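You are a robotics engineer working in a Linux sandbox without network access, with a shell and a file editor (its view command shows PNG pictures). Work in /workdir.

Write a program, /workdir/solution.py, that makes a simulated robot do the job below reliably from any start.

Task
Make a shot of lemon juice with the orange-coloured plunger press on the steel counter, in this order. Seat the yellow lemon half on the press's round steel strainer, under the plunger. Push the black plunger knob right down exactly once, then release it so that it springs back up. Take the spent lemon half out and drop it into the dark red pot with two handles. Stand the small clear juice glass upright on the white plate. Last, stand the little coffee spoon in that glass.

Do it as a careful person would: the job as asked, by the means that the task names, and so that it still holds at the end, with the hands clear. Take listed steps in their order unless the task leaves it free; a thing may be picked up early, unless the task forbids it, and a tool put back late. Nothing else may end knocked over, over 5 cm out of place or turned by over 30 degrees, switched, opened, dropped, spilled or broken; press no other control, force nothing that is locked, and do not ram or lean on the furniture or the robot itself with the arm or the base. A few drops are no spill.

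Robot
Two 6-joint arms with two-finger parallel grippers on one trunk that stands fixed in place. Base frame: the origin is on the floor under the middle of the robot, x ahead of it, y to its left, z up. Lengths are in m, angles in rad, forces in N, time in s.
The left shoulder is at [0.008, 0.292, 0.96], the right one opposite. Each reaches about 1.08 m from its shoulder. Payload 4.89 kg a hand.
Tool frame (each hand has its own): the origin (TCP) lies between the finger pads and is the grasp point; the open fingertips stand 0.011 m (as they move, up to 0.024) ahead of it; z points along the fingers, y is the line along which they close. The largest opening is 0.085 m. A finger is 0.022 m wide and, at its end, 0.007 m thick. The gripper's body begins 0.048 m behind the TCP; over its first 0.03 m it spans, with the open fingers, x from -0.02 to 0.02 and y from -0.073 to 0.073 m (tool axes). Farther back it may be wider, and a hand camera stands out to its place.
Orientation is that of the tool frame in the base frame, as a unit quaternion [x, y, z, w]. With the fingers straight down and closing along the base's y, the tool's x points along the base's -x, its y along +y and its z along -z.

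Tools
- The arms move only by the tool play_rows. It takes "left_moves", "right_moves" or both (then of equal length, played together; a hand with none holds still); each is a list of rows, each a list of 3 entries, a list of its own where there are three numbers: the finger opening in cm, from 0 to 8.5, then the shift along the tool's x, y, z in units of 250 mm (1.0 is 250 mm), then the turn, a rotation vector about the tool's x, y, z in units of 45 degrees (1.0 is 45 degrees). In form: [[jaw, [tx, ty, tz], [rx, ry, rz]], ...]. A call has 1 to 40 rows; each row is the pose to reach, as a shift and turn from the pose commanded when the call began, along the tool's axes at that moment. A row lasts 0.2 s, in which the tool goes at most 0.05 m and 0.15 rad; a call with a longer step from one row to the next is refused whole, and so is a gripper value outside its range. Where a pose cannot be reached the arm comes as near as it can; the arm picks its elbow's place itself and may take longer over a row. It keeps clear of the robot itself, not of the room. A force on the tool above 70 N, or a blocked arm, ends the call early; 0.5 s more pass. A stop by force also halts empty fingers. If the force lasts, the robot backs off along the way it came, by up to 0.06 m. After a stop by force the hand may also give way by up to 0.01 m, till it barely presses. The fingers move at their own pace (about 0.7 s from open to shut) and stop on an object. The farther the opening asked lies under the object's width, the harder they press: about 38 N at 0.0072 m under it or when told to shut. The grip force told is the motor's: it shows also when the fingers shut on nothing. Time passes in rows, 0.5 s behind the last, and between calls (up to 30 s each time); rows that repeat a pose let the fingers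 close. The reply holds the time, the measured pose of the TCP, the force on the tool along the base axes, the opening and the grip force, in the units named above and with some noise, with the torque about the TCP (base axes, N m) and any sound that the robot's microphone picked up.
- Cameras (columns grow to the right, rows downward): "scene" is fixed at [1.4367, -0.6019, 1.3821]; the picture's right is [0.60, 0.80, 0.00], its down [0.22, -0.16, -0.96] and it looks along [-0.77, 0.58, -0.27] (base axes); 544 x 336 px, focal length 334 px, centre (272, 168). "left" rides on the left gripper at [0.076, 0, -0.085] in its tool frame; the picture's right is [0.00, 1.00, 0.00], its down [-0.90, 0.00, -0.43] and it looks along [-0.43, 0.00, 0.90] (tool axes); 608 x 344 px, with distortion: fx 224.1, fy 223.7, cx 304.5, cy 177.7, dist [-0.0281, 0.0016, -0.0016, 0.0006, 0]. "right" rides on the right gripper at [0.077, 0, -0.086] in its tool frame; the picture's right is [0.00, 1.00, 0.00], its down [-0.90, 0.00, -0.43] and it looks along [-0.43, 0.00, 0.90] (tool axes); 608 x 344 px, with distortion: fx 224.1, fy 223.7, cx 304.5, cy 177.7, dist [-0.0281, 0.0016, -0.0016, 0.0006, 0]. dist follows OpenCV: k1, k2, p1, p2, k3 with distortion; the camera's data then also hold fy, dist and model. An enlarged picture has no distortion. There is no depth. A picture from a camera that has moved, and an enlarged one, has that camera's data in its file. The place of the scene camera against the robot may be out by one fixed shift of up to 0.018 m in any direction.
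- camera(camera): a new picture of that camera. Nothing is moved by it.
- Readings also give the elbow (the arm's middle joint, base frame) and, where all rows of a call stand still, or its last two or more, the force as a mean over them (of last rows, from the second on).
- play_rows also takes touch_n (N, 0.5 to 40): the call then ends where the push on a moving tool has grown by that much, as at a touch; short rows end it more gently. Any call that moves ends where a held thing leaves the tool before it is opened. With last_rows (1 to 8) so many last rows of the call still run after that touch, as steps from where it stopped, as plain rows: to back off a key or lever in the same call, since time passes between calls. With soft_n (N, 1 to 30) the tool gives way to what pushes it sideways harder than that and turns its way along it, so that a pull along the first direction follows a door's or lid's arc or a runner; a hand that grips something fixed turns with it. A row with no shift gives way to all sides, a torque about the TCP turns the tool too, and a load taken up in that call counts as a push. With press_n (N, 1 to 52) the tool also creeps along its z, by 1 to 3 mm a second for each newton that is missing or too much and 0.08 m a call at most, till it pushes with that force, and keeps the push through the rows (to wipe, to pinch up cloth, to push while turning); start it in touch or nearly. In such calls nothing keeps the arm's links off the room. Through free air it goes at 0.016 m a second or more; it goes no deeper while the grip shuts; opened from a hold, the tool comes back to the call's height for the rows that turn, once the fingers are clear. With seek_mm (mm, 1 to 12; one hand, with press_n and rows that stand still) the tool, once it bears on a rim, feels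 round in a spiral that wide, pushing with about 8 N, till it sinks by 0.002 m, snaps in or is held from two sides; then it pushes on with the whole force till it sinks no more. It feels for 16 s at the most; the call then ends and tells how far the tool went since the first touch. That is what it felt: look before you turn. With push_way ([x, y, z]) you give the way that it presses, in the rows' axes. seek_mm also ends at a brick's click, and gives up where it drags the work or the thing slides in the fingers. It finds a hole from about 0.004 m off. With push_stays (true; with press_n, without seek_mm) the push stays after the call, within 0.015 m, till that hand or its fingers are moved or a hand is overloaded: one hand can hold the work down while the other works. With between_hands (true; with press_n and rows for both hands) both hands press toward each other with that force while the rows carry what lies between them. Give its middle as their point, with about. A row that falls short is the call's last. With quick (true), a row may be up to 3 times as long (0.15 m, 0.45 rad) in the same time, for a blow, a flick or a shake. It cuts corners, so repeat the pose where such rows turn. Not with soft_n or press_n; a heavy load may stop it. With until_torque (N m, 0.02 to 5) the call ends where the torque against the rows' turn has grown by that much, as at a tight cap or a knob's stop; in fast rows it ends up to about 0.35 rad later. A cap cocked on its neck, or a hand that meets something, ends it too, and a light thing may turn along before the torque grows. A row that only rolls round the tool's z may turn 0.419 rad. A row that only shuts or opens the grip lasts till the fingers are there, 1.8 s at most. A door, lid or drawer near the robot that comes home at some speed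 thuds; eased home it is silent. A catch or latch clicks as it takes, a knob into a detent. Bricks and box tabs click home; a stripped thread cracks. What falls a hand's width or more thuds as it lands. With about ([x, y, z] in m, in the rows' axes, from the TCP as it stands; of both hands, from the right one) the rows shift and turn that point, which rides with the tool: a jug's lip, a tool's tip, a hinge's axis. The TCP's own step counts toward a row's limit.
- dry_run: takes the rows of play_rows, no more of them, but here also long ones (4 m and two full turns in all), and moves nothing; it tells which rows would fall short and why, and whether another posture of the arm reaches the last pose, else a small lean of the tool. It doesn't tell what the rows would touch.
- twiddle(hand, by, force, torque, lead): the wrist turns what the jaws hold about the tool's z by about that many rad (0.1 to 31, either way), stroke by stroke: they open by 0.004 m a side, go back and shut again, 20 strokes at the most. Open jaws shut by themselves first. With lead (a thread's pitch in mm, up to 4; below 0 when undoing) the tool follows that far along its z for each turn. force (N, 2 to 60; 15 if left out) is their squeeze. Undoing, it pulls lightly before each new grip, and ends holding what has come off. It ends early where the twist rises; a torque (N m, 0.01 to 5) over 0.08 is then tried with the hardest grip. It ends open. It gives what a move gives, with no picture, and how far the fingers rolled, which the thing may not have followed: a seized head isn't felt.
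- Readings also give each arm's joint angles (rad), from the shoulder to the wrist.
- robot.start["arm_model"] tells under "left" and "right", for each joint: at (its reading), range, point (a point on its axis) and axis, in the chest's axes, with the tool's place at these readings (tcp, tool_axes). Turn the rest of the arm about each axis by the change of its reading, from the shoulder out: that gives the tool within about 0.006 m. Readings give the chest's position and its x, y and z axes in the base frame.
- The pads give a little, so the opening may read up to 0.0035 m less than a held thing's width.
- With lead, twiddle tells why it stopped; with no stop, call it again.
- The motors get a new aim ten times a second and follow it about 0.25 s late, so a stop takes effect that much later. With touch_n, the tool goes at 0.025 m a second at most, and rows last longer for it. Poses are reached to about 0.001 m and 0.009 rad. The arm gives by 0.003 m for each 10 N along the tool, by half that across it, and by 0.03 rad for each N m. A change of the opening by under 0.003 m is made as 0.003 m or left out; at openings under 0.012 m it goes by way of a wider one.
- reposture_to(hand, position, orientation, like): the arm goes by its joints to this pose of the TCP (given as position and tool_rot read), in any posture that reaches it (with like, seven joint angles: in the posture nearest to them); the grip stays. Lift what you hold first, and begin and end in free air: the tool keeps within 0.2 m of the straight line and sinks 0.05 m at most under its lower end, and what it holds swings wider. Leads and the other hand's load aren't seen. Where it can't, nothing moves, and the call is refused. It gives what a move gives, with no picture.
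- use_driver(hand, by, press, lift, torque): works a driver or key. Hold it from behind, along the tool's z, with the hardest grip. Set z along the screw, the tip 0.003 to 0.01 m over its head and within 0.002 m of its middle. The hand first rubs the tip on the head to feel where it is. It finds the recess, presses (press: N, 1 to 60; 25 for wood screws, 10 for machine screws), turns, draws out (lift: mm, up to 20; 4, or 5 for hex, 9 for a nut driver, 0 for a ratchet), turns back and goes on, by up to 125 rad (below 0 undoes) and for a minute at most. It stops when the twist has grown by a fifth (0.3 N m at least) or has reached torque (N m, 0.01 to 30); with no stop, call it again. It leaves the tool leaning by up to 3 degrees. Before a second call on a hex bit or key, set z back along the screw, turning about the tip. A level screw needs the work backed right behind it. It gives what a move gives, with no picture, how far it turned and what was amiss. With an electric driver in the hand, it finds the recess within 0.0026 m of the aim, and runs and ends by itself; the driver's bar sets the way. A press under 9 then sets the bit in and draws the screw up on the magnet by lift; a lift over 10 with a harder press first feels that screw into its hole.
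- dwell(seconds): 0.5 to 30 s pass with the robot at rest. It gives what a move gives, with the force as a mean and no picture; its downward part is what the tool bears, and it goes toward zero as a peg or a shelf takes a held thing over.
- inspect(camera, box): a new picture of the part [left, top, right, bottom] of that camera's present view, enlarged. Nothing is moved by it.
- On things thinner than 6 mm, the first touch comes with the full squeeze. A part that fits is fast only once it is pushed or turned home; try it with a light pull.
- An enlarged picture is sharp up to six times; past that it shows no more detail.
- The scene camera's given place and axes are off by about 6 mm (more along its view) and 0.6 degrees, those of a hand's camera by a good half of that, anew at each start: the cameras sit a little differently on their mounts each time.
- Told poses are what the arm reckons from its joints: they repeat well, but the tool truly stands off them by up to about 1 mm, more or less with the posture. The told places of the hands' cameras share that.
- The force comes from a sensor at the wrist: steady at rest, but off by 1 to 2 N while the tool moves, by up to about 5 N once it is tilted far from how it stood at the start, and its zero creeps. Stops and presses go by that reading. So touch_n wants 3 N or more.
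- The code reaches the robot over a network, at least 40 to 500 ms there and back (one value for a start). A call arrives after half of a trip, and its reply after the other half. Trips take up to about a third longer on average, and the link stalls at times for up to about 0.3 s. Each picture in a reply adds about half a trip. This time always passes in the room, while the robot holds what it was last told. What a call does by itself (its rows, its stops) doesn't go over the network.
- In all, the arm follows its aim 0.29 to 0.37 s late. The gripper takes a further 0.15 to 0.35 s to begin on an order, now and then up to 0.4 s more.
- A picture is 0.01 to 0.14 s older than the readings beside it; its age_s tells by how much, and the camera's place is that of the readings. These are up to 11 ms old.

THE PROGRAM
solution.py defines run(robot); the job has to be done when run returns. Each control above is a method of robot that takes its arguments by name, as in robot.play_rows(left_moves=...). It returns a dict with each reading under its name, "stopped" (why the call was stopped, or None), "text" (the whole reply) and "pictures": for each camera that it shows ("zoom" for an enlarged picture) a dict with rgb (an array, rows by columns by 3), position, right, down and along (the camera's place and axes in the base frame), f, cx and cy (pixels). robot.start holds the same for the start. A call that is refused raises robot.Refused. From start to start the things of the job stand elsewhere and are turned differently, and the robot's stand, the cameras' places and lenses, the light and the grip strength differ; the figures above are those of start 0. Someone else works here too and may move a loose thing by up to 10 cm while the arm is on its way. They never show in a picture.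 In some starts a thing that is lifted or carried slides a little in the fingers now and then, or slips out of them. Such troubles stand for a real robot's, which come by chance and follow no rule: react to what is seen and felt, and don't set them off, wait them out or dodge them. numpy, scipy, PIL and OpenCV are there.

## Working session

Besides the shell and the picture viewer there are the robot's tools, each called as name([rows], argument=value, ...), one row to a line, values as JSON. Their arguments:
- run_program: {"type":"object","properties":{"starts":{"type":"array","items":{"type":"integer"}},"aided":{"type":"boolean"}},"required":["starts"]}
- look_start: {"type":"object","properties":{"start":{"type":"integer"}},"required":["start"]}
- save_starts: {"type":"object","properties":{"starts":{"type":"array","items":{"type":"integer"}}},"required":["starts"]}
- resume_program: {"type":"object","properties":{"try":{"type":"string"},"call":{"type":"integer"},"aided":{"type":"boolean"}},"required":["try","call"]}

Start 0 reads:
t: 0.0
left_position: [0.3558, 0.1531, 1.3417]
left_tool_rot: [0.0, 1.0, -0.001, -0.001]
left_contact_force: [0.0, 0.0, 0.0]
left_ft_torque: [0.0, 0.0, 0.0]
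left_gripper_width: 0.0853
left_grasp_force: 0.0
left_joint angles: [0.389, -0.141, 0.0, 1.168, 1.025, 1.569, 0.389]
left_elbow: [0.0021, 0.4361, 1.381]
right_position: [0.368, -0.1245, 1.3788]
right_tool_rot: [0.0, 1.0, 0.0, 0.001]
right_contact_force: [0.0, 0.0, 0.0]
right_ft_torque: [0.0, 0.0, 0.0]
right_gripper_width: 0.0853
right_grasp_force: 0.0
right_joint angles: [0.445, -0.019, 0.0, 0.946, 0.927, 1.573, 0.447]
right_elbow: [0.0499, -0.4169, 1.385]
chest position: [-0.0, 0.0, 0.96]
chest axes: [[1.0, 0.0004, 0.0], [-0.0004, 1.0, 0.0], [0.0, 0.0, 1.0]]
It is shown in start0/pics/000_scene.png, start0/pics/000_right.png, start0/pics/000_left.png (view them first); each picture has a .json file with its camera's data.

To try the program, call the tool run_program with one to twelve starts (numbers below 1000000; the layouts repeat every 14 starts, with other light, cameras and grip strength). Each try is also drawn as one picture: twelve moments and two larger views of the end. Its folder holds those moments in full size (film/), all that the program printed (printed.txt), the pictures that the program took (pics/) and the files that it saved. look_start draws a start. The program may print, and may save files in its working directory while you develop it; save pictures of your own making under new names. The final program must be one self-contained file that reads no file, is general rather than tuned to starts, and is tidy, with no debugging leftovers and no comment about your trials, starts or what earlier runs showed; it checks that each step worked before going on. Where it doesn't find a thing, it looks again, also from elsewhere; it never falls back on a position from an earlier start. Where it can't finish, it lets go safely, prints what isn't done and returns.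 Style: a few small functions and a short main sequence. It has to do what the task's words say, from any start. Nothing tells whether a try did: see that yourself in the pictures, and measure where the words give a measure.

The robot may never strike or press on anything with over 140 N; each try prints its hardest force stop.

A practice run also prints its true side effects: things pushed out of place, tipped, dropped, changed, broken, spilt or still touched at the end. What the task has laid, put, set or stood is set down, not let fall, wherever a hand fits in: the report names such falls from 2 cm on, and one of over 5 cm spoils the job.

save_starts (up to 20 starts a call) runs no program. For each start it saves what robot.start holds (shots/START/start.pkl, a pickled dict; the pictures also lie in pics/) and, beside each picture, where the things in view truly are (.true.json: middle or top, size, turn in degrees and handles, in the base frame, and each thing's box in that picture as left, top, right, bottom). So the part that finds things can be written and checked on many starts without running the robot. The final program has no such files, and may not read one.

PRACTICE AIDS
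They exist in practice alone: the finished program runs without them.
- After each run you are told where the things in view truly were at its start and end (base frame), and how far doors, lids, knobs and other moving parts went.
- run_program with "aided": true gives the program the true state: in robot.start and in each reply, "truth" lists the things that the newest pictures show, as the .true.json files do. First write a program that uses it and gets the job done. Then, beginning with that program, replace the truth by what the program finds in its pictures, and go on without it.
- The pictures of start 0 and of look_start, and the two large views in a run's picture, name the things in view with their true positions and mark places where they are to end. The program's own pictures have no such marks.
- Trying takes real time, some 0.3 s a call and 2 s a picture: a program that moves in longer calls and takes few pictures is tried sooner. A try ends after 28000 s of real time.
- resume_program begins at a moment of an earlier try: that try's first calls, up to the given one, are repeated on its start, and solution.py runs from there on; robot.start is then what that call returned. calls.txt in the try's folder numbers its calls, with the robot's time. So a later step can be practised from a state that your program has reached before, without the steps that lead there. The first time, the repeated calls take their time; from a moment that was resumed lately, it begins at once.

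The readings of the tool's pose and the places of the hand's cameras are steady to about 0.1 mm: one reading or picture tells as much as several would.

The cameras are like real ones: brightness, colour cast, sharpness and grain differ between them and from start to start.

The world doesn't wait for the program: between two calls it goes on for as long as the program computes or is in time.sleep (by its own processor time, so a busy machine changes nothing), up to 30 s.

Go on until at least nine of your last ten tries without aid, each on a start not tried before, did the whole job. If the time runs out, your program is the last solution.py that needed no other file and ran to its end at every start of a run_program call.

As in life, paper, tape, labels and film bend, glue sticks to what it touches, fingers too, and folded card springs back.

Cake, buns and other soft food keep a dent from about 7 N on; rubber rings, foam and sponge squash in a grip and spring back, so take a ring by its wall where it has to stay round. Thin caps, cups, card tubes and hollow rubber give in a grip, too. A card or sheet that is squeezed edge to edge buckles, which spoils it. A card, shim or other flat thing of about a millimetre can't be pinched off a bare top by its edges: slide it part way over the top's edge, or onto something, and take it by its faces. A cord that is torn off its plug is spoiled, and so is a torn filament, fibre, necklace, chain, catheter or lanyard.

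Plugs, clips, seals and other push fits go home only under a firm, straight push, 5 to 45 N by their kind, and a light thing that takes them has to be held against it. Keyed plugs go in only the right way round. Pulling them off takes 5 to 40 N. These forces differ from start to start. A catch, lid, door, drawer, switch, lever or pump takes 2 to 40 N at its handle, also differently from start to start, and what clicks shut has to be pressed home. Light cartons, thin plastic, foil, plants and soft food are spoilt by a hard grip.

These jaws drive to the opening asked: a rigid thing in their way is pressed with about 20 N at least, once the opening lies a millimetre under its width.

```bash
cd /workdir && ls -laR . | head -50 && cat start0/pics/*.json && nproc && free -g && python3 -c "import numpy, scipy, cv2, PIL, sys; print(sys.version, numpy.__version__, scipy.__version__, cv2.__version__, PIL.__version__)"
```

```text
.:
total 16
drwxr-xr-x  4 agent agent 4096 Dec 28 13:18 .
drwxr-xr-x 22 root  root  4096 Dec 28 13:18 ..
drwxr-xr-x  2 agent agent 4096 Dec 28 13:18 pics
drwxr-xr-x  3 agent agent 4096 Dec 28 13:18 start0

./pics:
total 8
drwxr-xr-x 2 agent agent 4096 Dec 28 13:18 .
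drwxr-xr-x 4 agent agent 4096 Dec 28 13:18 ..

./start0:
total 12
drwxr-xr-x 3 agent agent 4096 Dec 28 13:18 .
drwxr-xr-x 4 agent agent 4096 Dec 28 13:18 ..
drwxr-xr-x 2 agent agent 4096 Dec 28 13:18 pics

./start0/pics:
total 864
drwxr-xr-x 2 agent agent   4096 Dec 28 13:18 .
drwxr-xr-x 3 agent agent   4096 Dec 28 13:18 ..
-rw-r--r-- 1 agent agent    276 Jan  1  1970 000_left.json
-rw-r--r-- 1 agent agent 246631 Jan  1  1970 000_left.png
-rw-r--r-- 1 agent agent    273 Jan  1  1970 000_right.json
-rw-r--r-- 1 agent agent 324131 Jan  1  1970 000_right.png
-rw-r--r-- 1 agent agent    198 Jan  1  1970 000_scene.json
-rw-r--r-- 1 agent agent 286469 Jan  1  1970 000_scene.png
{"position": [0.2792, 0.1524, 1.4275], "right": [-0.0004, 1.0, -0.0012], "down": [0.9033, 0.0009, 0.4291], "along": [0.4291, -0.0009, -0.9033], "f": 224.1, "cx": 304.5, "cy": 177.7, "fy": 223.7, "dist": [-0.0281, 0.0016, -0.0016, 0.0006, 0], "model": "radial", "age_s": 0.087}{"position": [0.2909, -0.1236, 1.4653], "right": [-0.0004, 1.0, 0.0005], "down": [0.9019, 0.0002, 0.432], "along": [0.432, 0.0007, -0.9019], "f": 224.1, "cx": 304.5, "cy": 177.7, "fy": 223.7, "dist": [-0.0281, 0.0016, -0.0016, 0.0006, 0], "model": "radial", "age_s": 0.093}{"position": [1.4367, -0.6019, 1.3821], "right": [0.5999, 0.8001, 0.0], "down": [0.2158, -0.1618, -0.9629], "along": [-0.7704, 0.5777, -0.2698], "f": 334.1, "cx": 272.0, "cy": 168.0, "age_s": 0.089}2
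               total        used        free      shared  buff/cache   available
Mem:               3           0           3           0           0           3
Swap:              0           0           0
3.13.15 (main, Aug  5 2026, 12:25:43) [GCC 15.3.0] 2.3.5 1.16.1 4.12.0 12.3.0
```

View /workdir/start0/pics/000_scene.png

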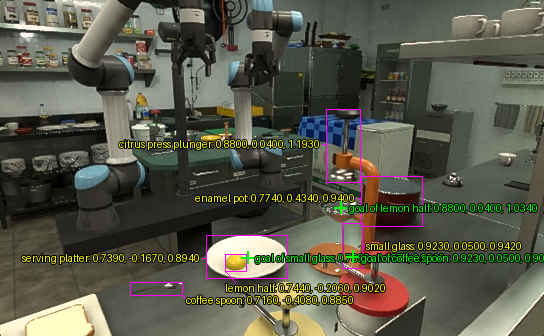

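View /workdir/start0/pics/000_right.png

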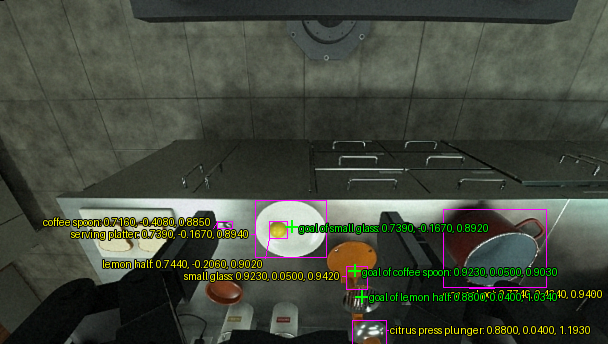

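View /workdir/start0/pics/000_left.png

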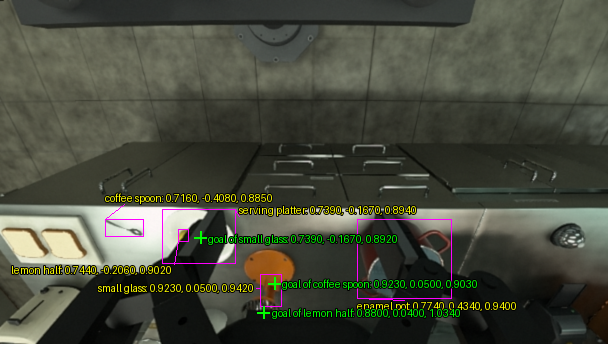

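save_starts(starts=[0,1,2,3,4,5,6,7,8,9,10,11,12,13])

```text
shots/0: start.pkl, pics/000_scene.true.json, pics/000_right.true.json, pics/000_left.true.json
shots/1: start.pkl, pics/000_scene.true.json, pics/000_right.true.json, pics/000_left.true.json
shots/2: start.pkl, pics/000_scene.true.json, pics/000_right.true.json, pics/000_left.true.json
shots/3: start.pkl, pics/000_scene.true.json, pics/000_right.true.json, pics/000_left.true.json
shots/4: start.pkl, pics/000_scene.true.json, pics/000_right.true.json, pics/000_left.true.json
shots/5: start.pkl, pics/000_scene.true.json, pics/000_right.true.json, pics/000_left.true.json
shots/6: start.pkl, pics/000_scene.true.json, pics/000_right.true.json, pics/000_left.true.json
shots/7: start.pkl, pics/000_scene.true.json, pics/000_right.true.json, pics/000_left.true.json
shots/8: start.pkl, pics/000_scene.true.json, pics/000_right.true.json, pics/000_left.true.json
shots/9: start.pkl, pics/000_scene.true.json, pics/000_right.true.json, pics/000_left.true.json
shots/10: start.pkl, pics/000_scene.true.json, pics/000_right.true.json, pics/000_left.true.json
shots/11: start.pkl, pics/000_scene.true.json, pics/000_right.true.json, pics/000_left.true.json
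shots/12: start.pkl, pics/000_scene.true.json, pics/000_right.true.json, pics/000_left.true.json
shots/13: start.pkl, pics/000_scene.true.json, pics/000_right.true.json, pics/000_left.true.json
```

```bash
cd /workdir && ls shots/0 shots/0/pics && cat shots/0/pics/000_scene.true.json && python3 -c "
import pickle
s=pickle.load(open('shots/0/start.pkl','rb'))
for k,v in s.items():
    if k=='pictures':
        for c,p in v.items():
            print(c,{a:(b.shape if a=='rgb' else b) for a,b in p.items()})
    else: print(k,':',v)
"
```

```text
shots/0:
pics
start.pkl

shots/0/pics:
000_left.json
000_left.png
000_left.true.json
000_right.json
000_right.png
000_right.true.json
000_scene.json
000_scene.png
000_scene.true.json
{"time_s": 0.0, "things": [{"name": "lemon half", "centre": [0.744, -0.206, 0.902], "size": [0.058, 0.058, 0.027], "yaw": -83.0, "tilt": 0, "foot_top_z": [0.889, 0.916], "box": [225, 254, 246, 271]}, {"name": "citrus press strainer", "top": [0.88, 0.04, 1.034], "size": [0.06, 0.06], "yaw": 90.0}, {"name": "citrus press plunger", "centre": [0.88, 0.04, 1.193], "moves": "slides", "axis": [0.0, 0.0, -1.0], "now": -0.0, "shut_open": [0.0, 0.086], "box": [326, 109, 360, 182]}, {"name": "enamel pot", "centre": [0.774, 0.434, 0.94], "size": [0.29, 0.2, 0.12], "yaw": -40.0, "tilt": 0, "foot_top_z": [0.88, 1.0], "box": [361, 176, 422, 226]}, {"name": "small glass", "centre": [0.923, 0.05, 0.942], "size": [0.066, 0.066, 0.1], "yaw": -157.0, "tilt": 0, "foot_top_z": [0.892, 0.992], "box": [342, 223, 362, 268]}, {"name": "serving platter", "centre": [0.739, -0.167, 0.894], "size": [0.22, 0.209, 0.028], "yaw": -83.0, "tilt": 0, "foot_top_z": [0.88, 0.908], "box": [206, 235, 287, 278]}, {"name": "coffee spoon", "centre": [0.716, -0.408, 0.885], "size": [0.119, 0.025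, 0.01], "yaw": 67.0, "tilt": 0, "foot_top_z": [0.88, 0.89], "box": [130, 282, 182, 295]}]}stopped : None
text : t: 0.0
left_position: [0.3558, 0.1531, 1.3417]
left_tool_rot: [0.0, 1.0, -0.001, -0.001]
left_contact_force: [0.0, 0.0, 0.0]
left_ft_torque: [0.0, 0.0, 0.0]
left_gripper_width: 0.0853
left_grasp_force: 0.0
left_joint angles: [0.389, -0.141, 0.0, 1.168, 1.025, 1.569, 0.389]
left_elbow: [0.0021, 0.4361, 1.381]
right_position: [0.368, -0.1245, 1.3788]
right_tool_rot: [0.0, 1.0, 0.0, 0.001]
right_contact_force: [0.0, 0.0, 0.0]
right_ft_torque: [0.0, 0.0, 0.0]
right_gripper_width: 0.0853
right_grasp_force: 0.0
right_joint angles: [0.445, -0.019, 0.0, 0.946, 0.927, 1.573, 0.447]
right_elbow: [0.0499, -0.4169, 1.385]
chest position: [-0.0, 0.0, 0.96]
chest axes: [[1.0, 0.0004, 0.0], [-0.0004, 1.0, 0.0], [0.0, 0.0, 1.0]]
t : 0.0
left_position : [0.3558, 0.1531, 1.3417]
left_tool_rot : [0.0, 1.0, -0.001, -0.001]
left_contact_force : [0.0, 0.0, 0.0]
left_ft_torque : [0.0, 0.0, 0.0]
left_gripper_width : 0.0853
left_grasp_force : 0.0
left_joint angles : [0.389, -0.141, 0.0, 1.168, 1.025, 1.569, 0.389]
left_elbow : [0.0021, 0.4361, 1.381]
right_position : [0.368, -0.1245, 1.3788]
right_tool_rot : [0.0, 1.0, 0.0, 0.001]
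right_contact_force : [0.0, 0.0, 0.0]
right_ft_torque : [0.0, 0.0, 0.0]
right_gripper_width : 0.0853
right_grasp_force : 0.0
right_joint angles : [0.445, -0.019, 0.0, 0.946, 0.927, 1.573, 0.447]
right_elbow : [0.0499, -0.4169, 1.385]
chest position : [-0.0, 0.0, 0.96]
chest axes : [[1.0, 0.0004, 0.0], [-0.0004, 1.0, 0.0], [0.0, 0.0, 1.0]]
scene {'position': array([ 1.4367, -0.6019,  1.3821]), 'right': array([0.5999, 0.8001, 0.    ]), 'down': array([ 0.2158, -0.1618, -0.9629]), 'along': array([-0.7704,  0.5777, -0.2698]), 'f': 334.1, 'cx': 272.0, 'cy': 168.0, 'age_s': 0.089, 'rgb': (336, 544, 3)}
right {'position': array([ 0.2909, -0.1236,  1.4653]), 'right': array([-4.e-04,  1.e+00,  5.e-04]), 'down': array([9.019e-01, 2.000e-04, 4.320e-01]), 'along': array([ 4.320e-01,  7.000e-04, -9.019e-01]), 'f': 224.1, 'cx': 304.5, 'cy': 177.7, 'fy': 223.7, 'dist': array([-0.0281,  0.0016, -0.0016,  0.0006,  0.    ]), 'model': 'radial', 'age_s': 0.093, 'rgb': (344, 608, 3)}
left {'position': array([0.2792, 0.1524, 1.4275]), 'right': array([-4.0e-04,  1.0e+00, -1.2e-03]), 'down': array([9.033e-01, 9.000e-04, 4.291e-01]), 'along': array([ 4.291e-01, -9.000e-04, -9.033e-01]), 'f': 224.1, 'cx': 304.5, 'cy': 177.7, 'fy': 223.7, 'dist': array([-0.0281,  0.0016, -0.0016,  0.0006,  0.    ]), 'model': 'radial', 'age_s': 0.087, 'rgb': (344, 608, 3)}
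arm_model : {'left': {'at': [0.38973, -0.14137, 0.0, 1.16728, 1.02521, 1.5687, 0.38886], 'range': [[-2.96706, 2.96706], [-1.65806, 1.95477], [0.0, 0.0], [0.03491, 2.86234], [-1.15192, 4.76475], [-2.96706, 2.96706], [-3.05433, 3.05433]], 'point': [[0.06, 0.42, 0.0], [0.0076, 0.2923, 0.0], [0.0076, 0.2923, 0.0], [0.0019, 0.4363, 0.4208], [0.312, 0.3089, 0.624], [0.2638, 0.1915, 0.624], [0.3561, 0.1533, 0.5239]], 'axis': [[0.0, 0.0, -1.0], [0.3799, 0.925, 0.0], [0.0, 0.0, 0.0], [0.3799, 0.925, 0.0], [-0.3799, -0.925, 0.0], [0.925, -0.3799, -0.0007], [0.0014, 0.0017, 1.0]], 'slides': [False, False, False, False, False, False, False], 'tcp': [0.3559, 0.1531, 0.3818], 'tool_axes': [[-1.0, 0.0008, 0.0014], [0.0008, 1.0, -0.0017], [-0.0014, -0.0017, -1.0]]}, 'right': {'at': [0.44558, -0.01955, 0.0, 0.9451, 0.92712, 1.57184, 0.44646], 'range': [[-2.96706, 2.96706], [-1.65806, 1.95477], [0.0, 0.0], [0.03491, 2.86234], [-1.15192, 4.76475], [-2.96706, 2.96706], [-3.05433, 3.05433]], 'point': [[0.06, -0.42, 0.0], [0.0005, -0.2955, 0.0], [0.0005, -0.2955, 0.0], [0.0495, -0.4173, 0.4249], [0.3321, -0.2823, 0.6607], [0.2774, -0.1677, 0.6607], [0.3678, -0.1246, 0.5608]], 'axis': [[0.0, 0.0, 1.0], [-0.431, 0.9023, 0.0], [0.0, 0.0, 0.0], [-0.431, 0.9023, 0.0], [0.431, -0.9023, 0.0], [-0.9023, -0.431, -0.0016], [0.0019, -0.0003, -1.0]], 'slides': [False, False, False, False, False, False, False], 'tcp': [0.368, -0.1246, 0.4188], 'tool_axes': [[-1.0, 0.0008, -0.0019], [0.0008, 1.0, -0.0003], [0.0019, -0.0003, -1.0]]}}
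```

```bash
cd /workdir && cat > summ.py <<'E'
import json,pickle,sys
for i in range(14):
    th={}
    for c in ['left','right','scene']:
        for t in json.load(open(f'shots/{i}/pics/000_{c}.true.json'))['things']:
            th[t['name']]=t
    s=pickle.load(open(f'shots/{i}/start.pkl','rb'))
    print('==',i,'scene cam',s['pictures']['scene']['position'],'L',s['left_position'],'R',s['right_position'],s['chest position'])
    for n,t in sorted(th.items()):
        print('   ',n,{k:v for k,v in t.items() if k not in('name','box','moves','axis','now')})
E
python3 summ.py
```

```text
== 0 scene cam [ 1.4367 -0.6019  1.3821] L [0.3558, 0.1531, 1.3417] R [0.368, -0.1245, 1.3788] [-0.0, 0.0, 0.96]
    citrus press plunger {'centre': [0.88, 0.04, 1.193], 'shut_open': [0.0, 0.086]}
    citrus press strainer {'top': [0.88, 0.04, 1.034], 'size': [0.06, 0.06], 'yaw': 90.0}
    coffee spoon {'centre': [0.716, -0.408, 0.885], 'size': [0.119, 0.025, 0.01], 'yaw': 67.0, 'tilt': 0, 'foot_top_z': [0.88, 0.89]}
    enamel pot {'centre': [0.774, 0.434, 0.94], 'size': [0.29, 0.2, 0.12], 'yaw': -40.0, 'tilt': 0, 'foot_top_z': [0.88, 1.0]}
    lemon half {'centre': [0.744, -0.206, 0.902], 'size': [0.058, 0.058, 0.027], 'yaw': -83.0, 'tilt': 0, 'foot_top_z': [0.889, 0.916]}
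    serving platter {'centre': [0.739, -0.167, 0.894], 'size': [0.22, 0.209, 0.028], 'yaw': -83.0, 'tilt': 0, 'foot_top_z': [0.88, 0.908]}
    small glass {'centre': [0.923, 0.05, 0.942], 'size': [0.066, 0.066, 0.1], 'yaw': -157.0, 'tilt': 0, 'foot_top_z': [0.892, 0.992]}
== 1 scene cam [ 0.3132 -0.8869  1.4155] L [0.3636, 0.1362, 1.3414] R [0.3521, -0.1625, 1.3803] [-0.0001, -0.0001, 0.9599]
    citrus press plunger {'centre': [0.78, 0.04, 1.193], 'shut_open': [0.0, 0.086]}
    citrus press strainer {'top': [0.78, 0.04, 1.034], 'size': [0.06, 0.06], 'yaw': 90.0}
    coffee spoon {'centre': [0.721, -0.457, 0.885], 'size': [0.119, 0.025, 0.01], 'yaw': 160.0, 'tilt': 0, 'foot_top_z': [0.88, 0.89]}
    enamel pot {'centre': [0.698, 0.429, 0.94], 'size': [0.29, 0.2, 0.12], 'yaw': 82.0, 'tilt': 0, 'foot_top_z': [0.88, 1.0]}
    lemon half {'centre': [0.759, -0.177, 0.902], 'size': [0.058, 0.058, 0.027], 'yaw': -158.0, 'tilt': 0, 'foot_top_z': [0.889, 0.916]}
    serving platter {'centre': [0.796, -0.162, 0.894], 'size': [0.22, 0.209, 0.028], 'yaw': -158.0, 'tilt': 0, 'foot_top_z': [0.88, 0.908]}
    small glass {'centre': [0.78, 0.04, 0.942], 'size': [0.066, 0.066, 0.1], 'yaw': -90.0, 'tilt': 0, 'foot_top_z': [0.892, 0.992]}
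== 2 scene cam [ 1.0043 -0.9129  1.5193] L [0.3799, 0.0782, 1.3421] R [0.3501, -0.166, 1.3423] [-0.0001, -0.0002, 0.9597]
    citrus press plunger {'centre': [0.88, -0.06, 1.193], 'shut_open': [0.0, 0.086]}
    citrus press strainer {'top': [0.88, -0.06, 1.034], 'size': [0.06, 0.06], 'yaw': 90.0}
    coffee spoon {'centre': [0.875, -0.478, 0.885], 'size': [0.119, 0.025, 0.01], 'yaw': 114.0, 'tilt': 0, 'foot_top_z': [0.88, 0.89]}
    enamel pot {'centre': [0.976, 0.323, 0.94], 'size': [0.29, 0.2, 0.12], 'yaw': -74.0, 'tilt': 0, 'foot_top_z': [0.88, 1.0]}
    lemon half {'centre': [0.759, -0.279, 0.902], 'size': [0.058, 0.058, 0.027], 'yaw': -166.0, 'tilt': 0, 'foot_top_z': [0.889, 0.916]}
    serving platter {'centre': [0.798, -0.27, 0.894], 'size': [0.22, 0.209, 0.028], 'yaw': -166.0, 'tilt': 0, 'foot_top_z': [0.88, 0.908]}
    small glass {'centre': [0.902, -0.028, 0.942], 'size': [0.066, 0.066, 0.1], 'yaw': 121.0, 'tilt': 0, 'foot_top_z': [0.892, 0.992]}
== 3 scene cam [ 0.1545 -0.86    1.3524] L [0.3805, 0.0775, 1.3422] R [0.349, -0.1699, 1.3684] [-0.0, 0.0001, 0.9602]
    citrus press plunger {'centre': [0.83, -0.01, 1.193], 'shut_open': [0.0, 0.086]}
    citrus press strainer {'top': [0.83, -0.01, 1.034], 'size': [0.06, 0.06], 'yaw': 90.0}
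    coffee spoon {'centre': [0.702, -0.476, 0.885], 'size': [0.119, 0.025, 0.01], 'yaw': 128.0, 'tilt': 0, 'foot_top_z': [0.88, 0.89]}
    enamel pot {'centre': [0.764, 0.302, 0.94], 'size': [0.29, 0.2, 0.12], 'yaw': 142.0, 'tilt': 0, 'foot_top_z': [0.88, 1.0]}
    lemon half {'centre': [0.807, -0.172, 0.902], 'size': [0.058, 0.058, 0.027], 'yaw': 69.0, 'tilt': 0, 'foot_top_z': [0.889, 0.916]}
    serving platter {'centre': [0.793, -0.209, 0.894], 'size': [0.22, 0.209, 0.028], 'yaw': 69.0, 'tilt': 0, 'foot_top_z': [0.88, 0.908]}
    small glass {'centre': [0.83, -0.01, 0.942], 'size': [0.066, 0.066, 0.1], 'yaw': -90.0, 'tilt': 0, 'foot_top_z': [0.892, 0.992]}
== 4 scene cam [0.448  1.1316 1.3857] L [0.3476, 0.1719, 1.3418] R [0.3805, -0.0751, 1.3419] [-0.0, -0.0001, 0.96]
    citrus press plunger {'centre': [0.83, 0.19, 1.193], 'shut_open': [0.0, 0.086]}
    citrus press strainer {'top': [0.83, 0.19, 1.034], 'size': [0.06, 0.06], 'yaw': 90.0}
    coffee spoon {'centre': [0.776, -0.296, 0.885], 'size': [0.119, 0.025, 0.01], 'yaw': 32.0, 'tilt': 0, 'foot_top_z': [0.88, 0.89]}
    enamel pot {'centre': [0.771, 0.507, 0.94], 'size': [0.29, 0.2, 0.12], 'yaw': -55.0, 'tilt': 0, 'foot_top_z': [0.88, 1.0]}
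    lemon half {'centre': [0.711, -0.045, 0.902], 'size': [0.058, 0.058, 0.027], 'yaw': 117.0, 'tilt': 0, 'foot_top_z': [0.889, 0.916]}
    serving platter {'centre': [0.729, -0.081, 0.894], 'size': [0.22, 0.209, 0.028], 'yaw': 117.0, 'tilt': 0, 'foot_top_z': [0.88, 0.908]}
    small glass {'centre': [0.787, 0.182, 0.942], 'size': [0.066, 0.066, 0.1], 'yaw': -18.0, 'tilt': 0, 'foot_top_z': [0.892, 0.992]}
== 5 scene cam [ 1.5544 -0.8638  1.5636] L [0.3747, 0.1015, 1.3903] R [0.3402, -0.1871, 1.3418] [-0.0, 0.0, 0.9602]
    citrus press plunger {'centre': [0.78, -0.06, 1.193], 'shut_open': [0.0, 0.086]}
    citrus press strainer {'top': [0.78, -0.06, 1.034], 'size': [0.06, 0.06], 'yaw': 90.0}
    coffee spoon {'centre': [0.633, -0.498, 0.885], 'size': [0.119, 0.025, 0.01], 'yaw': -159.0, 'tilt': 0, 'foot_top_z': [0.88, 0.89]}
    enamel pot {'centre': [0.686, 0.296, 0.94], 'size': [0.29, 0.2, 0.12], 'yaw': -161.0, 'tilt': 0, 'foot_top_z': [0.88, 1.0]}
    lemon half {'centre': [0.645, -0.24, 0.902], 'size': [0.058, 0.058, 0.027], 'yaw': 168.0, 'tilt': 0, 'foot_top_z': [0.889, 0.916]}
    serving platter {'centre': [0.684, -0.248, 0.894], 'size': [0.22, 0.209, 0.028], 'yaw': 168.0, 'tilt': 0, 'foot_top_z': [0.88, 0.908]}
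    small glass {'centre': [0.797, -0.025, 0.942], 'size': [0.066, 0.066, 0.1], 'yaw': -26.0, 'tilt': 0, 'foot_top_z': [0.892, 0.992]}
== 6 scene cam [ 1.7337 -0.8536  1.5363] L [0.3806, 0.0761, 1.3422] R [0.3151, -0.2259, 1.3908] [0.0001, -0.0002, 0.9601]
    citrus press plunger {'centre': [0.93, -0.11, 1.193], 'shut_open': [0.0, 0.086]}
    citrus press strainer {'top': [0.93, -0.11, 1.034], 'size': [0.06, 0.06], 'yaw': 90.0}
    coffee spoon {'centre': [0.832, -0.577, 0.885], 'size': [0.119, 0.025, 0.01], 'yaw': -180.0, 'tilt': 0, 'foot_top_z': [0.88, 0.89]}
    enamel pot {'centre': [0.894, 0.209, 0.94], 'size': [0.29, 0.2, 0.12], 'yaw': 175.0, 'tilt': 0, 'foot_top_z': [0.88, 1.0]}
    lemon half {'centre': [0.881, -0.373, 0.902], 'size': [0.058, 0.058, 0.027], 'yaw': 22.0, 'tilt': 0, 'foot_top_z': [0.889, 0.916]}
    serving platter {'centre': [0.844, -0.388, 0.894], 'size': [0.22, 0.209, 0.028], 'yaw': 22.0, 'tilt': 0, 'foot_top_z': [0.88, 0.908]}
    small glass {'centre': [0.946, -0.076, 0.942], 'size': [0.066, 0.066, 0.1], 'yaw': 37.0, 'tilt': 0, 'foot_top_z': [0.892, 0.992]}
== 7 scene cam [ 1.2992 -0.8749  1.3482] L [0.3749, 0.1014, 1.3421] R [0.3148, -0.2264, 1.3952] [-0.0001, 0.0, 0.9599]
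    citrus press plunger {'centre': [0.88, -0.06, 1.193], 'shut_open': [0.0, 0.086]}
    citrus press strainer {'top': [0.88, -0.06, 1.034], 'size': [0.06, 0.06], 'yaw': 90.0}
    coffee spoon {'centre': [0.839, -0.545, 0.885], 'size': [0.119, 0.025, 0.01], 'yaw': -131.0, 'tilt': 0, 'foot_top_z': [0.88, 0.89]}
    enamel pot {'centre': [0.796, 0.448, 0.94], 'size': [0.29, 0.2, 0.12], 'yaw': 98.0, 'tilt': 0, 'foot_top_z': [0.88, 1.0]}
    lemon half {'centre': [0.737, -0.219, 0.902], 'size': [0.058, 0.058, 0.027], 'yaw': 106.0, 'tilt': 0, 'foot_top_z': [0.889, 0.916]}
    serving platter {'centre': [0.748, -0.258, 0.894], 'size': [0.22, 0.209, 0.028], 'yaw': 106.0, 'tilt': 0, 'foot_top_z': [0.88, 0.908]}
    small glass {'centre': [0.88, -0.06, 0.942], 'size': [0.066, 0.066, 0.1], 'yaw': -90.0, 'tilt': 0, 'foot_top_z': [0.892, 0.992]}
== 8 scene cam [ 1.5719 -0.2907  1.3629] L [0.3557, 0.1538, 1.3415] R [0.3572, -0.1516, 1.3421] [-0.0001, 0.0, 0.9599]
    citrus press plunger {'centre': [0.98, 0.09, 1.193], 'shut_open': [0.0, 0.086]}
    citrus press strainer {'top': [0.98, 0.09, 1.034], 'size': [0.06, 0.06], 'yaw': 90.0}
    coffee spoon {'centre': [0.846, -0.351, 0.885], 'size': [0.119, 0.025, 0.01], 'yaw': -83.0, 'tilt': 0, 'foot_top_z': [0.88, 0.89]}
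    enamel pot {'centre': [0.898, 0.327, 0.94], 'size': [0.29, 0.2, 0.12], 'yaw': 34.0, 'tilt': 0, 'foot_top_z': [0.88, 1.0]}
    lemon half {'centre': [0.864, -0.049, 0.902], 'size': [0.058, 0.058, 0.027], 'yaw': 79.0, 'tilt': 0, 'foot_top_z': [0.889, 0.916]}
    serving platter {'centre': [0.856, -0.088, 0.894], 'size': [0.22, 0.209, 0.028], 'yaw': 79.0, 'tilt': 0, 'foot_top_z': [0.88, 0.908]}
    small glass {'centre': [0.933, 0.098, 0.942], 'size': [0.066, 0.066, 0.1], 'yaw': 11.0, 'tilt': 0, 'foot_top_z': [0.892, 0.992]}
== 9 scene cam [0.1041 0.6394 1.448 ] L [0.3745, 0.1012, 1.3413] R [0.3409, -0.1841, 1.3421] [-0.0001, 0.0001, 0.96]
    citrus press plunger {'centre': [0.83, 0.04, 1.193], 'shut_open': [0.0, 0.086]}
    citrus press strainer {'top': [0.83, 0.04, 1.034], 'size': [0.06, 0.06], 'yaw': 90.0}
    coffee spoon {'centre': [0.793, -0.361, 0.885], 'size': [0.119, 0.025, 0.01], 'yaw': -58.0, 'tilt': 0, 'foot_top_z': [0.88, 0.89]}
    enamel pot {'centre': [0.738, 0.29, 0.94], 'size': [0.29, 0.2, 0.12], 'yaw': 166.0, 'tilt': 0, 'foot_top_z': [0.88, 1.0]}
    lemon half {'centre': [0.896, -0.185, 0.902], 'size': [0.058, 0.058, 0.027], 'yaw': -102.0, 'tilt': 0, 'foot_top_z': [0.889, 0.916]}
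    serving platter {'centre': [0.904, -0.146, 0.894], 'size': [0.22, 0.209, 0.028], 'yaw': -102.0, 'tilt': 0, 'foot_top_z': [0.88, 0.908]}
    small glass {'centre': [0.83, 0.04, 0.942], 'size': [0.066, 0.066, 0.1], 'yaw': -90.0, 'tilt': 0, 'foot_top_z': [0.892, 0.992]}
== 10 scene cam [ 0.954  -1.0231  1.3152] L [0.3726, 0.1082, 1.3418] R [0.341, -0.1851, 1.3414] [-0.0, 0.0, 0.9598]
    citrus press plunger {'centre': [0.93, -0.01, 1.193], 'shut_open': [0.0, 0.086]}
    citrus press strainer {'top': [0.93, -0.01, 1.034], 'size': [0.06, 0.06], 'yaw': 90.0}
    coffee spoon {'centre': [0.894, -0.507, 0.885], 'size': [0.119, 0.025, 0.01], 'yaw': 38.0, 'tilt': 0, 'foot_top_z': [0.88, 0.89]}
    enamel pot {'centre': [0.866, 0.32, 0.94], 'size': [0.29, 0.2, 0.12], 'yaw': -103.0, 'tilt': 0, 'foot_top_z': [0.88, 1.0]}
    lemon half {'centre': [1.022, -0.218, 0.902], 'size': [0.058, 0.058, 0.027], 'yaw': 9.0, 'tilt': 0, 'foot_top_z': [0.889, 0.916]}
    serving platter {'centre': [0.982, -0.225, 0.894], 'size': [0.22, 0.209, 0.028], 'yaw': 9.0, 'tilt': 0, 'foot_top_z': [0.88, 0.908]}
    small glass {'centre': [0.93, -0.01, 0.942], 'size': [0.066, 0.066, 0.1], 'yaw': -90.0, 'tilt': 0, 'foot_top_z': [0.892, 0.992]}
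== 11 scene cam [0.7533 0.995  1.4829] L [0.3524, 0.1619, 1.3423] R [0.3616, -0.1402, 1.3907] [-0.0, 0.0001, 0.96]
    citrus press plunger {'centre': [0.78, 0.04, 1.193], 'shut_open': [0.0, 0.086]}
    citrus press strainer {'top': [0.78, 0.04, 1.034], 'size': [0.06, 0.06], 'yaw': 90.0}
    coffee spoon {'centre': [0.585, -0.48, 0.884], 'size': [0.119, 0.025, 0.01], 'yaw': 1.0, 'tilt': 1, 'foot_top_z': [0.879, 0.89]}
    enamel pot {'centre': [0.742, 0.428, 0.94], 'size': [0.29, 0.2, 0.12], 'yaw': -82.0, 'tilt': 0, 'foot_top_z': [0.88, 1.0]}
    lemon half {'centre': [0.696, -0.289, 0.902], 'size': [0.058, 0.058, 0.027], 'yaw': 8.0, 'tilt': 0, 'foot_top_z': [0.889, 0.916]}
    serving platter {'centre': [0.656, -0.295, 0.894], 'size': [0.22, 0.209, 0.028], 'yaw': 8.0, 'tilt': 0, 'foot_top_z': [0.88, 0.908]}
    small glass {'centre': [0.797, 0.076, 0.942], 'size': [0.066, 0.066, 0.1], 'yaw': -149.0, 'tilt': 0, 'foot_top_z': [0.892, 0.992]}
== 12 scene cam [ 0.0665 -0.7399  1.4565] L [0.3574, 0.1513, 1.3418] R [0.362, -0.1399, 1.3636] [-0.0003, -0.0, 0.9602]
    citrus press plunger {'centre': [0.93, 0.09, 1.193], 'shut_open': [0.0, 0.086]}
    citrus press strainer {'top': [0.93, 0.09, 1.034], 'size': [0.06, 0.06], 'yaw': 90.0}
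    coffee spoon {'centre': [0.95, -0.474, 0.885], 'size': [0.119, 0.025, 0.01], 'yaw': 89.0, 'tilt': 0, 'foot_top_z': [0.88, 0.89]}
    enamel pot {'centre': [0.957, 0.464, 0.94], 'size': [0.29, 0.2, 0.12], 'yaw': -159.0, 'tilt': 0, 'foot_top_z': [0.88, 1.0]}
    lemon half {'centre': [0.84, -0.114, 0.902], 'size': [0.058, 0.058, 0.027], 'yaw': 82.0, 'tilt': 0, 'foot_top_z': [0.889, 0.916]}
    serving platter {'centre': [0.834, -0.154, 0.894], 'size': [0.22, 0.209, 0.028], 'yaw': 82.0, 'tilt': 0, 'foot_top_z': [0.88, 0.908]}
    small glass {'centre': [0.891, 0.097, 0.942], 'size': [0.066, 0.066, 0.1], 'yaw': -109.0, 'tilt': 0, 'foot_top_z': [0.892, 0.992]}
== 13 scene cam [ 1.2456 -0.7378  1.4822] L [0.3667, 0.1271, 1.3654] R [0.3487, -0.1698, 1.3409] [-0.0, -0.0, 0.96]
    citrus press plunger {'centre': [0.93, 0.09, 1.193], 'shut_open': [0.0, 0.086]}
    citrus press strainer {'top': [0.93, 0.09, 1.034], 'size': [0.06, 0.06], 'yaw': 90.0}
    coffee spoon {'centre': [0.901, -0.381, 0.885], 'size': [0.119, 0.025, 0.01], 'yaw': -116.0, 'tilt': 0, 'foot_top_z': [0.88, 0.89]}
    enamel pot {'centre': [0.956, 0.396, 0.94], 'size': [0.29, 0.2, 0.12], 'yaw': 1.0, 'tilt': 0, 'foot_top_z': [0.88, 1.0]}
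    lemon half {'centre': [0.806, -0.121, 0.902], 'size': [0.058, 0.058, 0.027], 'yaw': -162.0, 'tilt': 0, 'foot_top_z': [0.889, 0.916]}
    serving platter {'centre': [0.844, -0.109, 0.894], 'size': [0.22, 0.209, 0.028], 'yaw': -162.0, 'tilt': 0, 'foot_top_z': [0.88, 0.908]}
    small glass {'centre': [0.896, 0.075, 0.942], 'size': [0.066, 0.066, 0.1], 'yaw': 98.0, 'tilt': 0, 'foot_top_z': [0.892, 0.992]}
```

```bash
cd /workdir && python3 -c "
from PIL import Image
for name,rng in (('a',range(0,6)),('b',range(6,12)),('c',range(12,14))):
    W=Image.new('RGB',(544*3,336*2))
    for k,i in enumerate(rng):
        W.paste(Image.open(f'shots/{i}/pics/000_scene.png'),(544*(k%3),336*(k//3)))
    W.save(f'/tmp/sc_{name}.png')
"
```

```text
(no output)
```

View /tmp/sc_a.png

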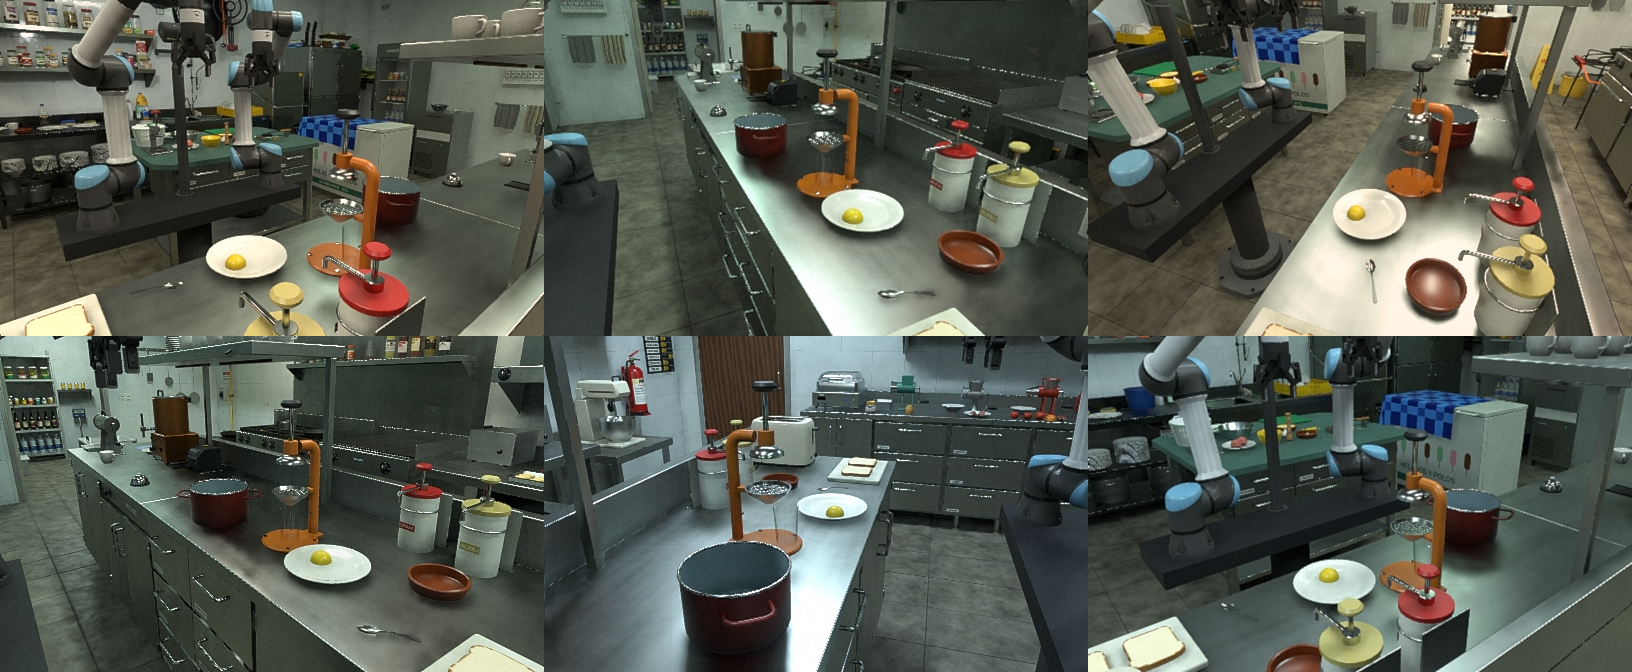

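View /tmp/sc_b.png

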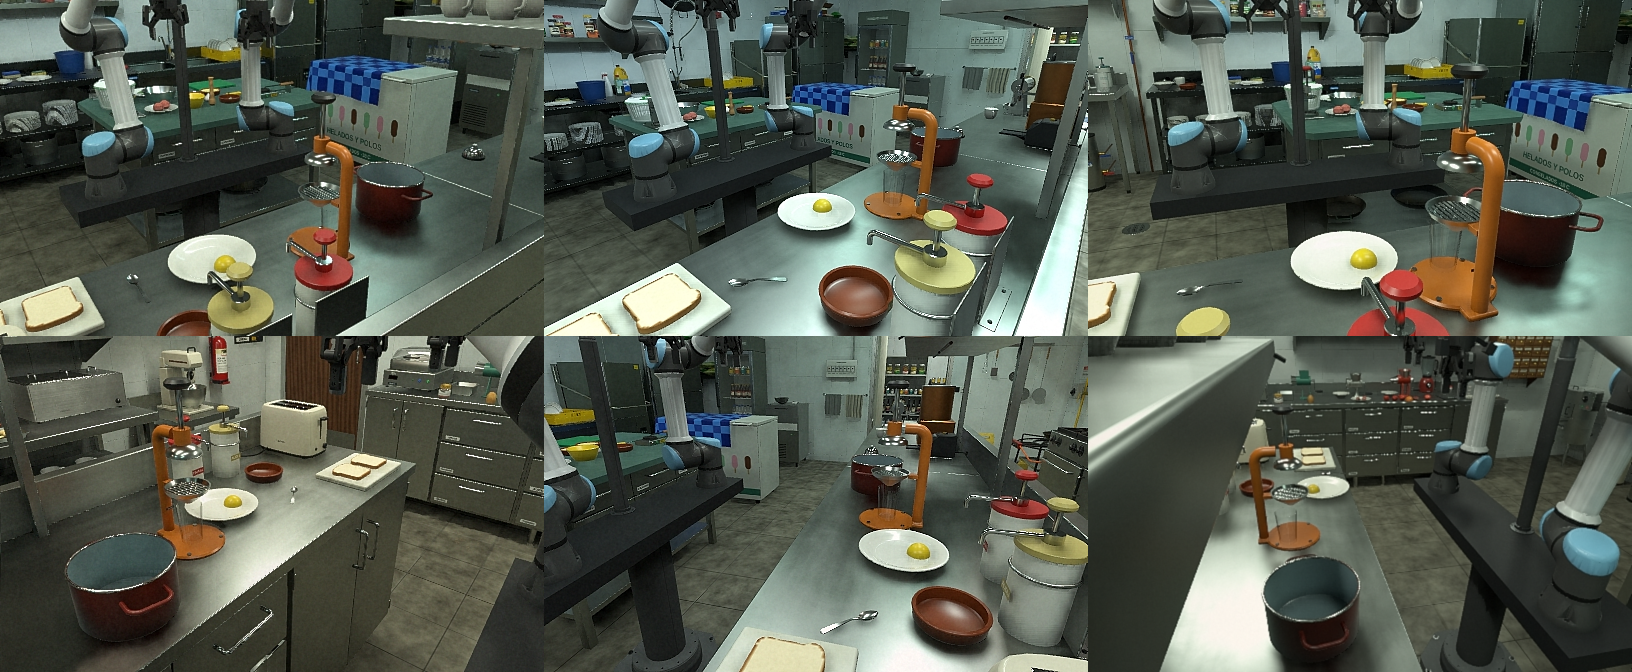

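```bash
cd /workdir && cat > solution.py <<'E'
import numpy as np
from PIL import Image
def proj(p,P):
    d=np.array(P)-p['position']
    z=d@p['along']
    return p['cx']+p['f']*(d@p['right'])/z, p['cy']+p['f']*(d@p['down'])/z
def run(robot):
    th={t['name']:t for t in robot.start['truth']} if isinstance(robot.start['truth'],list) else robot.start['truth']
    print(robot.start['truth'])
    p=robot.start['pictures']['scene']
    S=np.array(th['citrus press strainer']['top'])
    for i,(P,h) in enumerate([(S+[0,0,0.05],0.25),(S+[0,0,0.03],0.09),(S+[0,0,-0.09],0.09),(S+[0,0,0.2],0.09),(th['lemon half']['centre'],0.08),(th['coffee spoon']['centre'],0.06)]):
        u,v=proj(p,P)
        r=h*p['f']/((np.array(P)-p['position'])@p['along'])
        box=[max(0,int(u-r*1.3)),max(0,int(v-r)),min(544,int(u+r*1.3)),min(336,int(v+r))]
        z=robot.inspect(camera='scene',box=box)
        print(box,z['text'],{k:(v.shape if k=='rgb' else v) for k,v in z['pictures']['zoom'].items()})
    print([m for m in dir(robot) if not m.startswith('_')])
E
```

```text
(no output)
```

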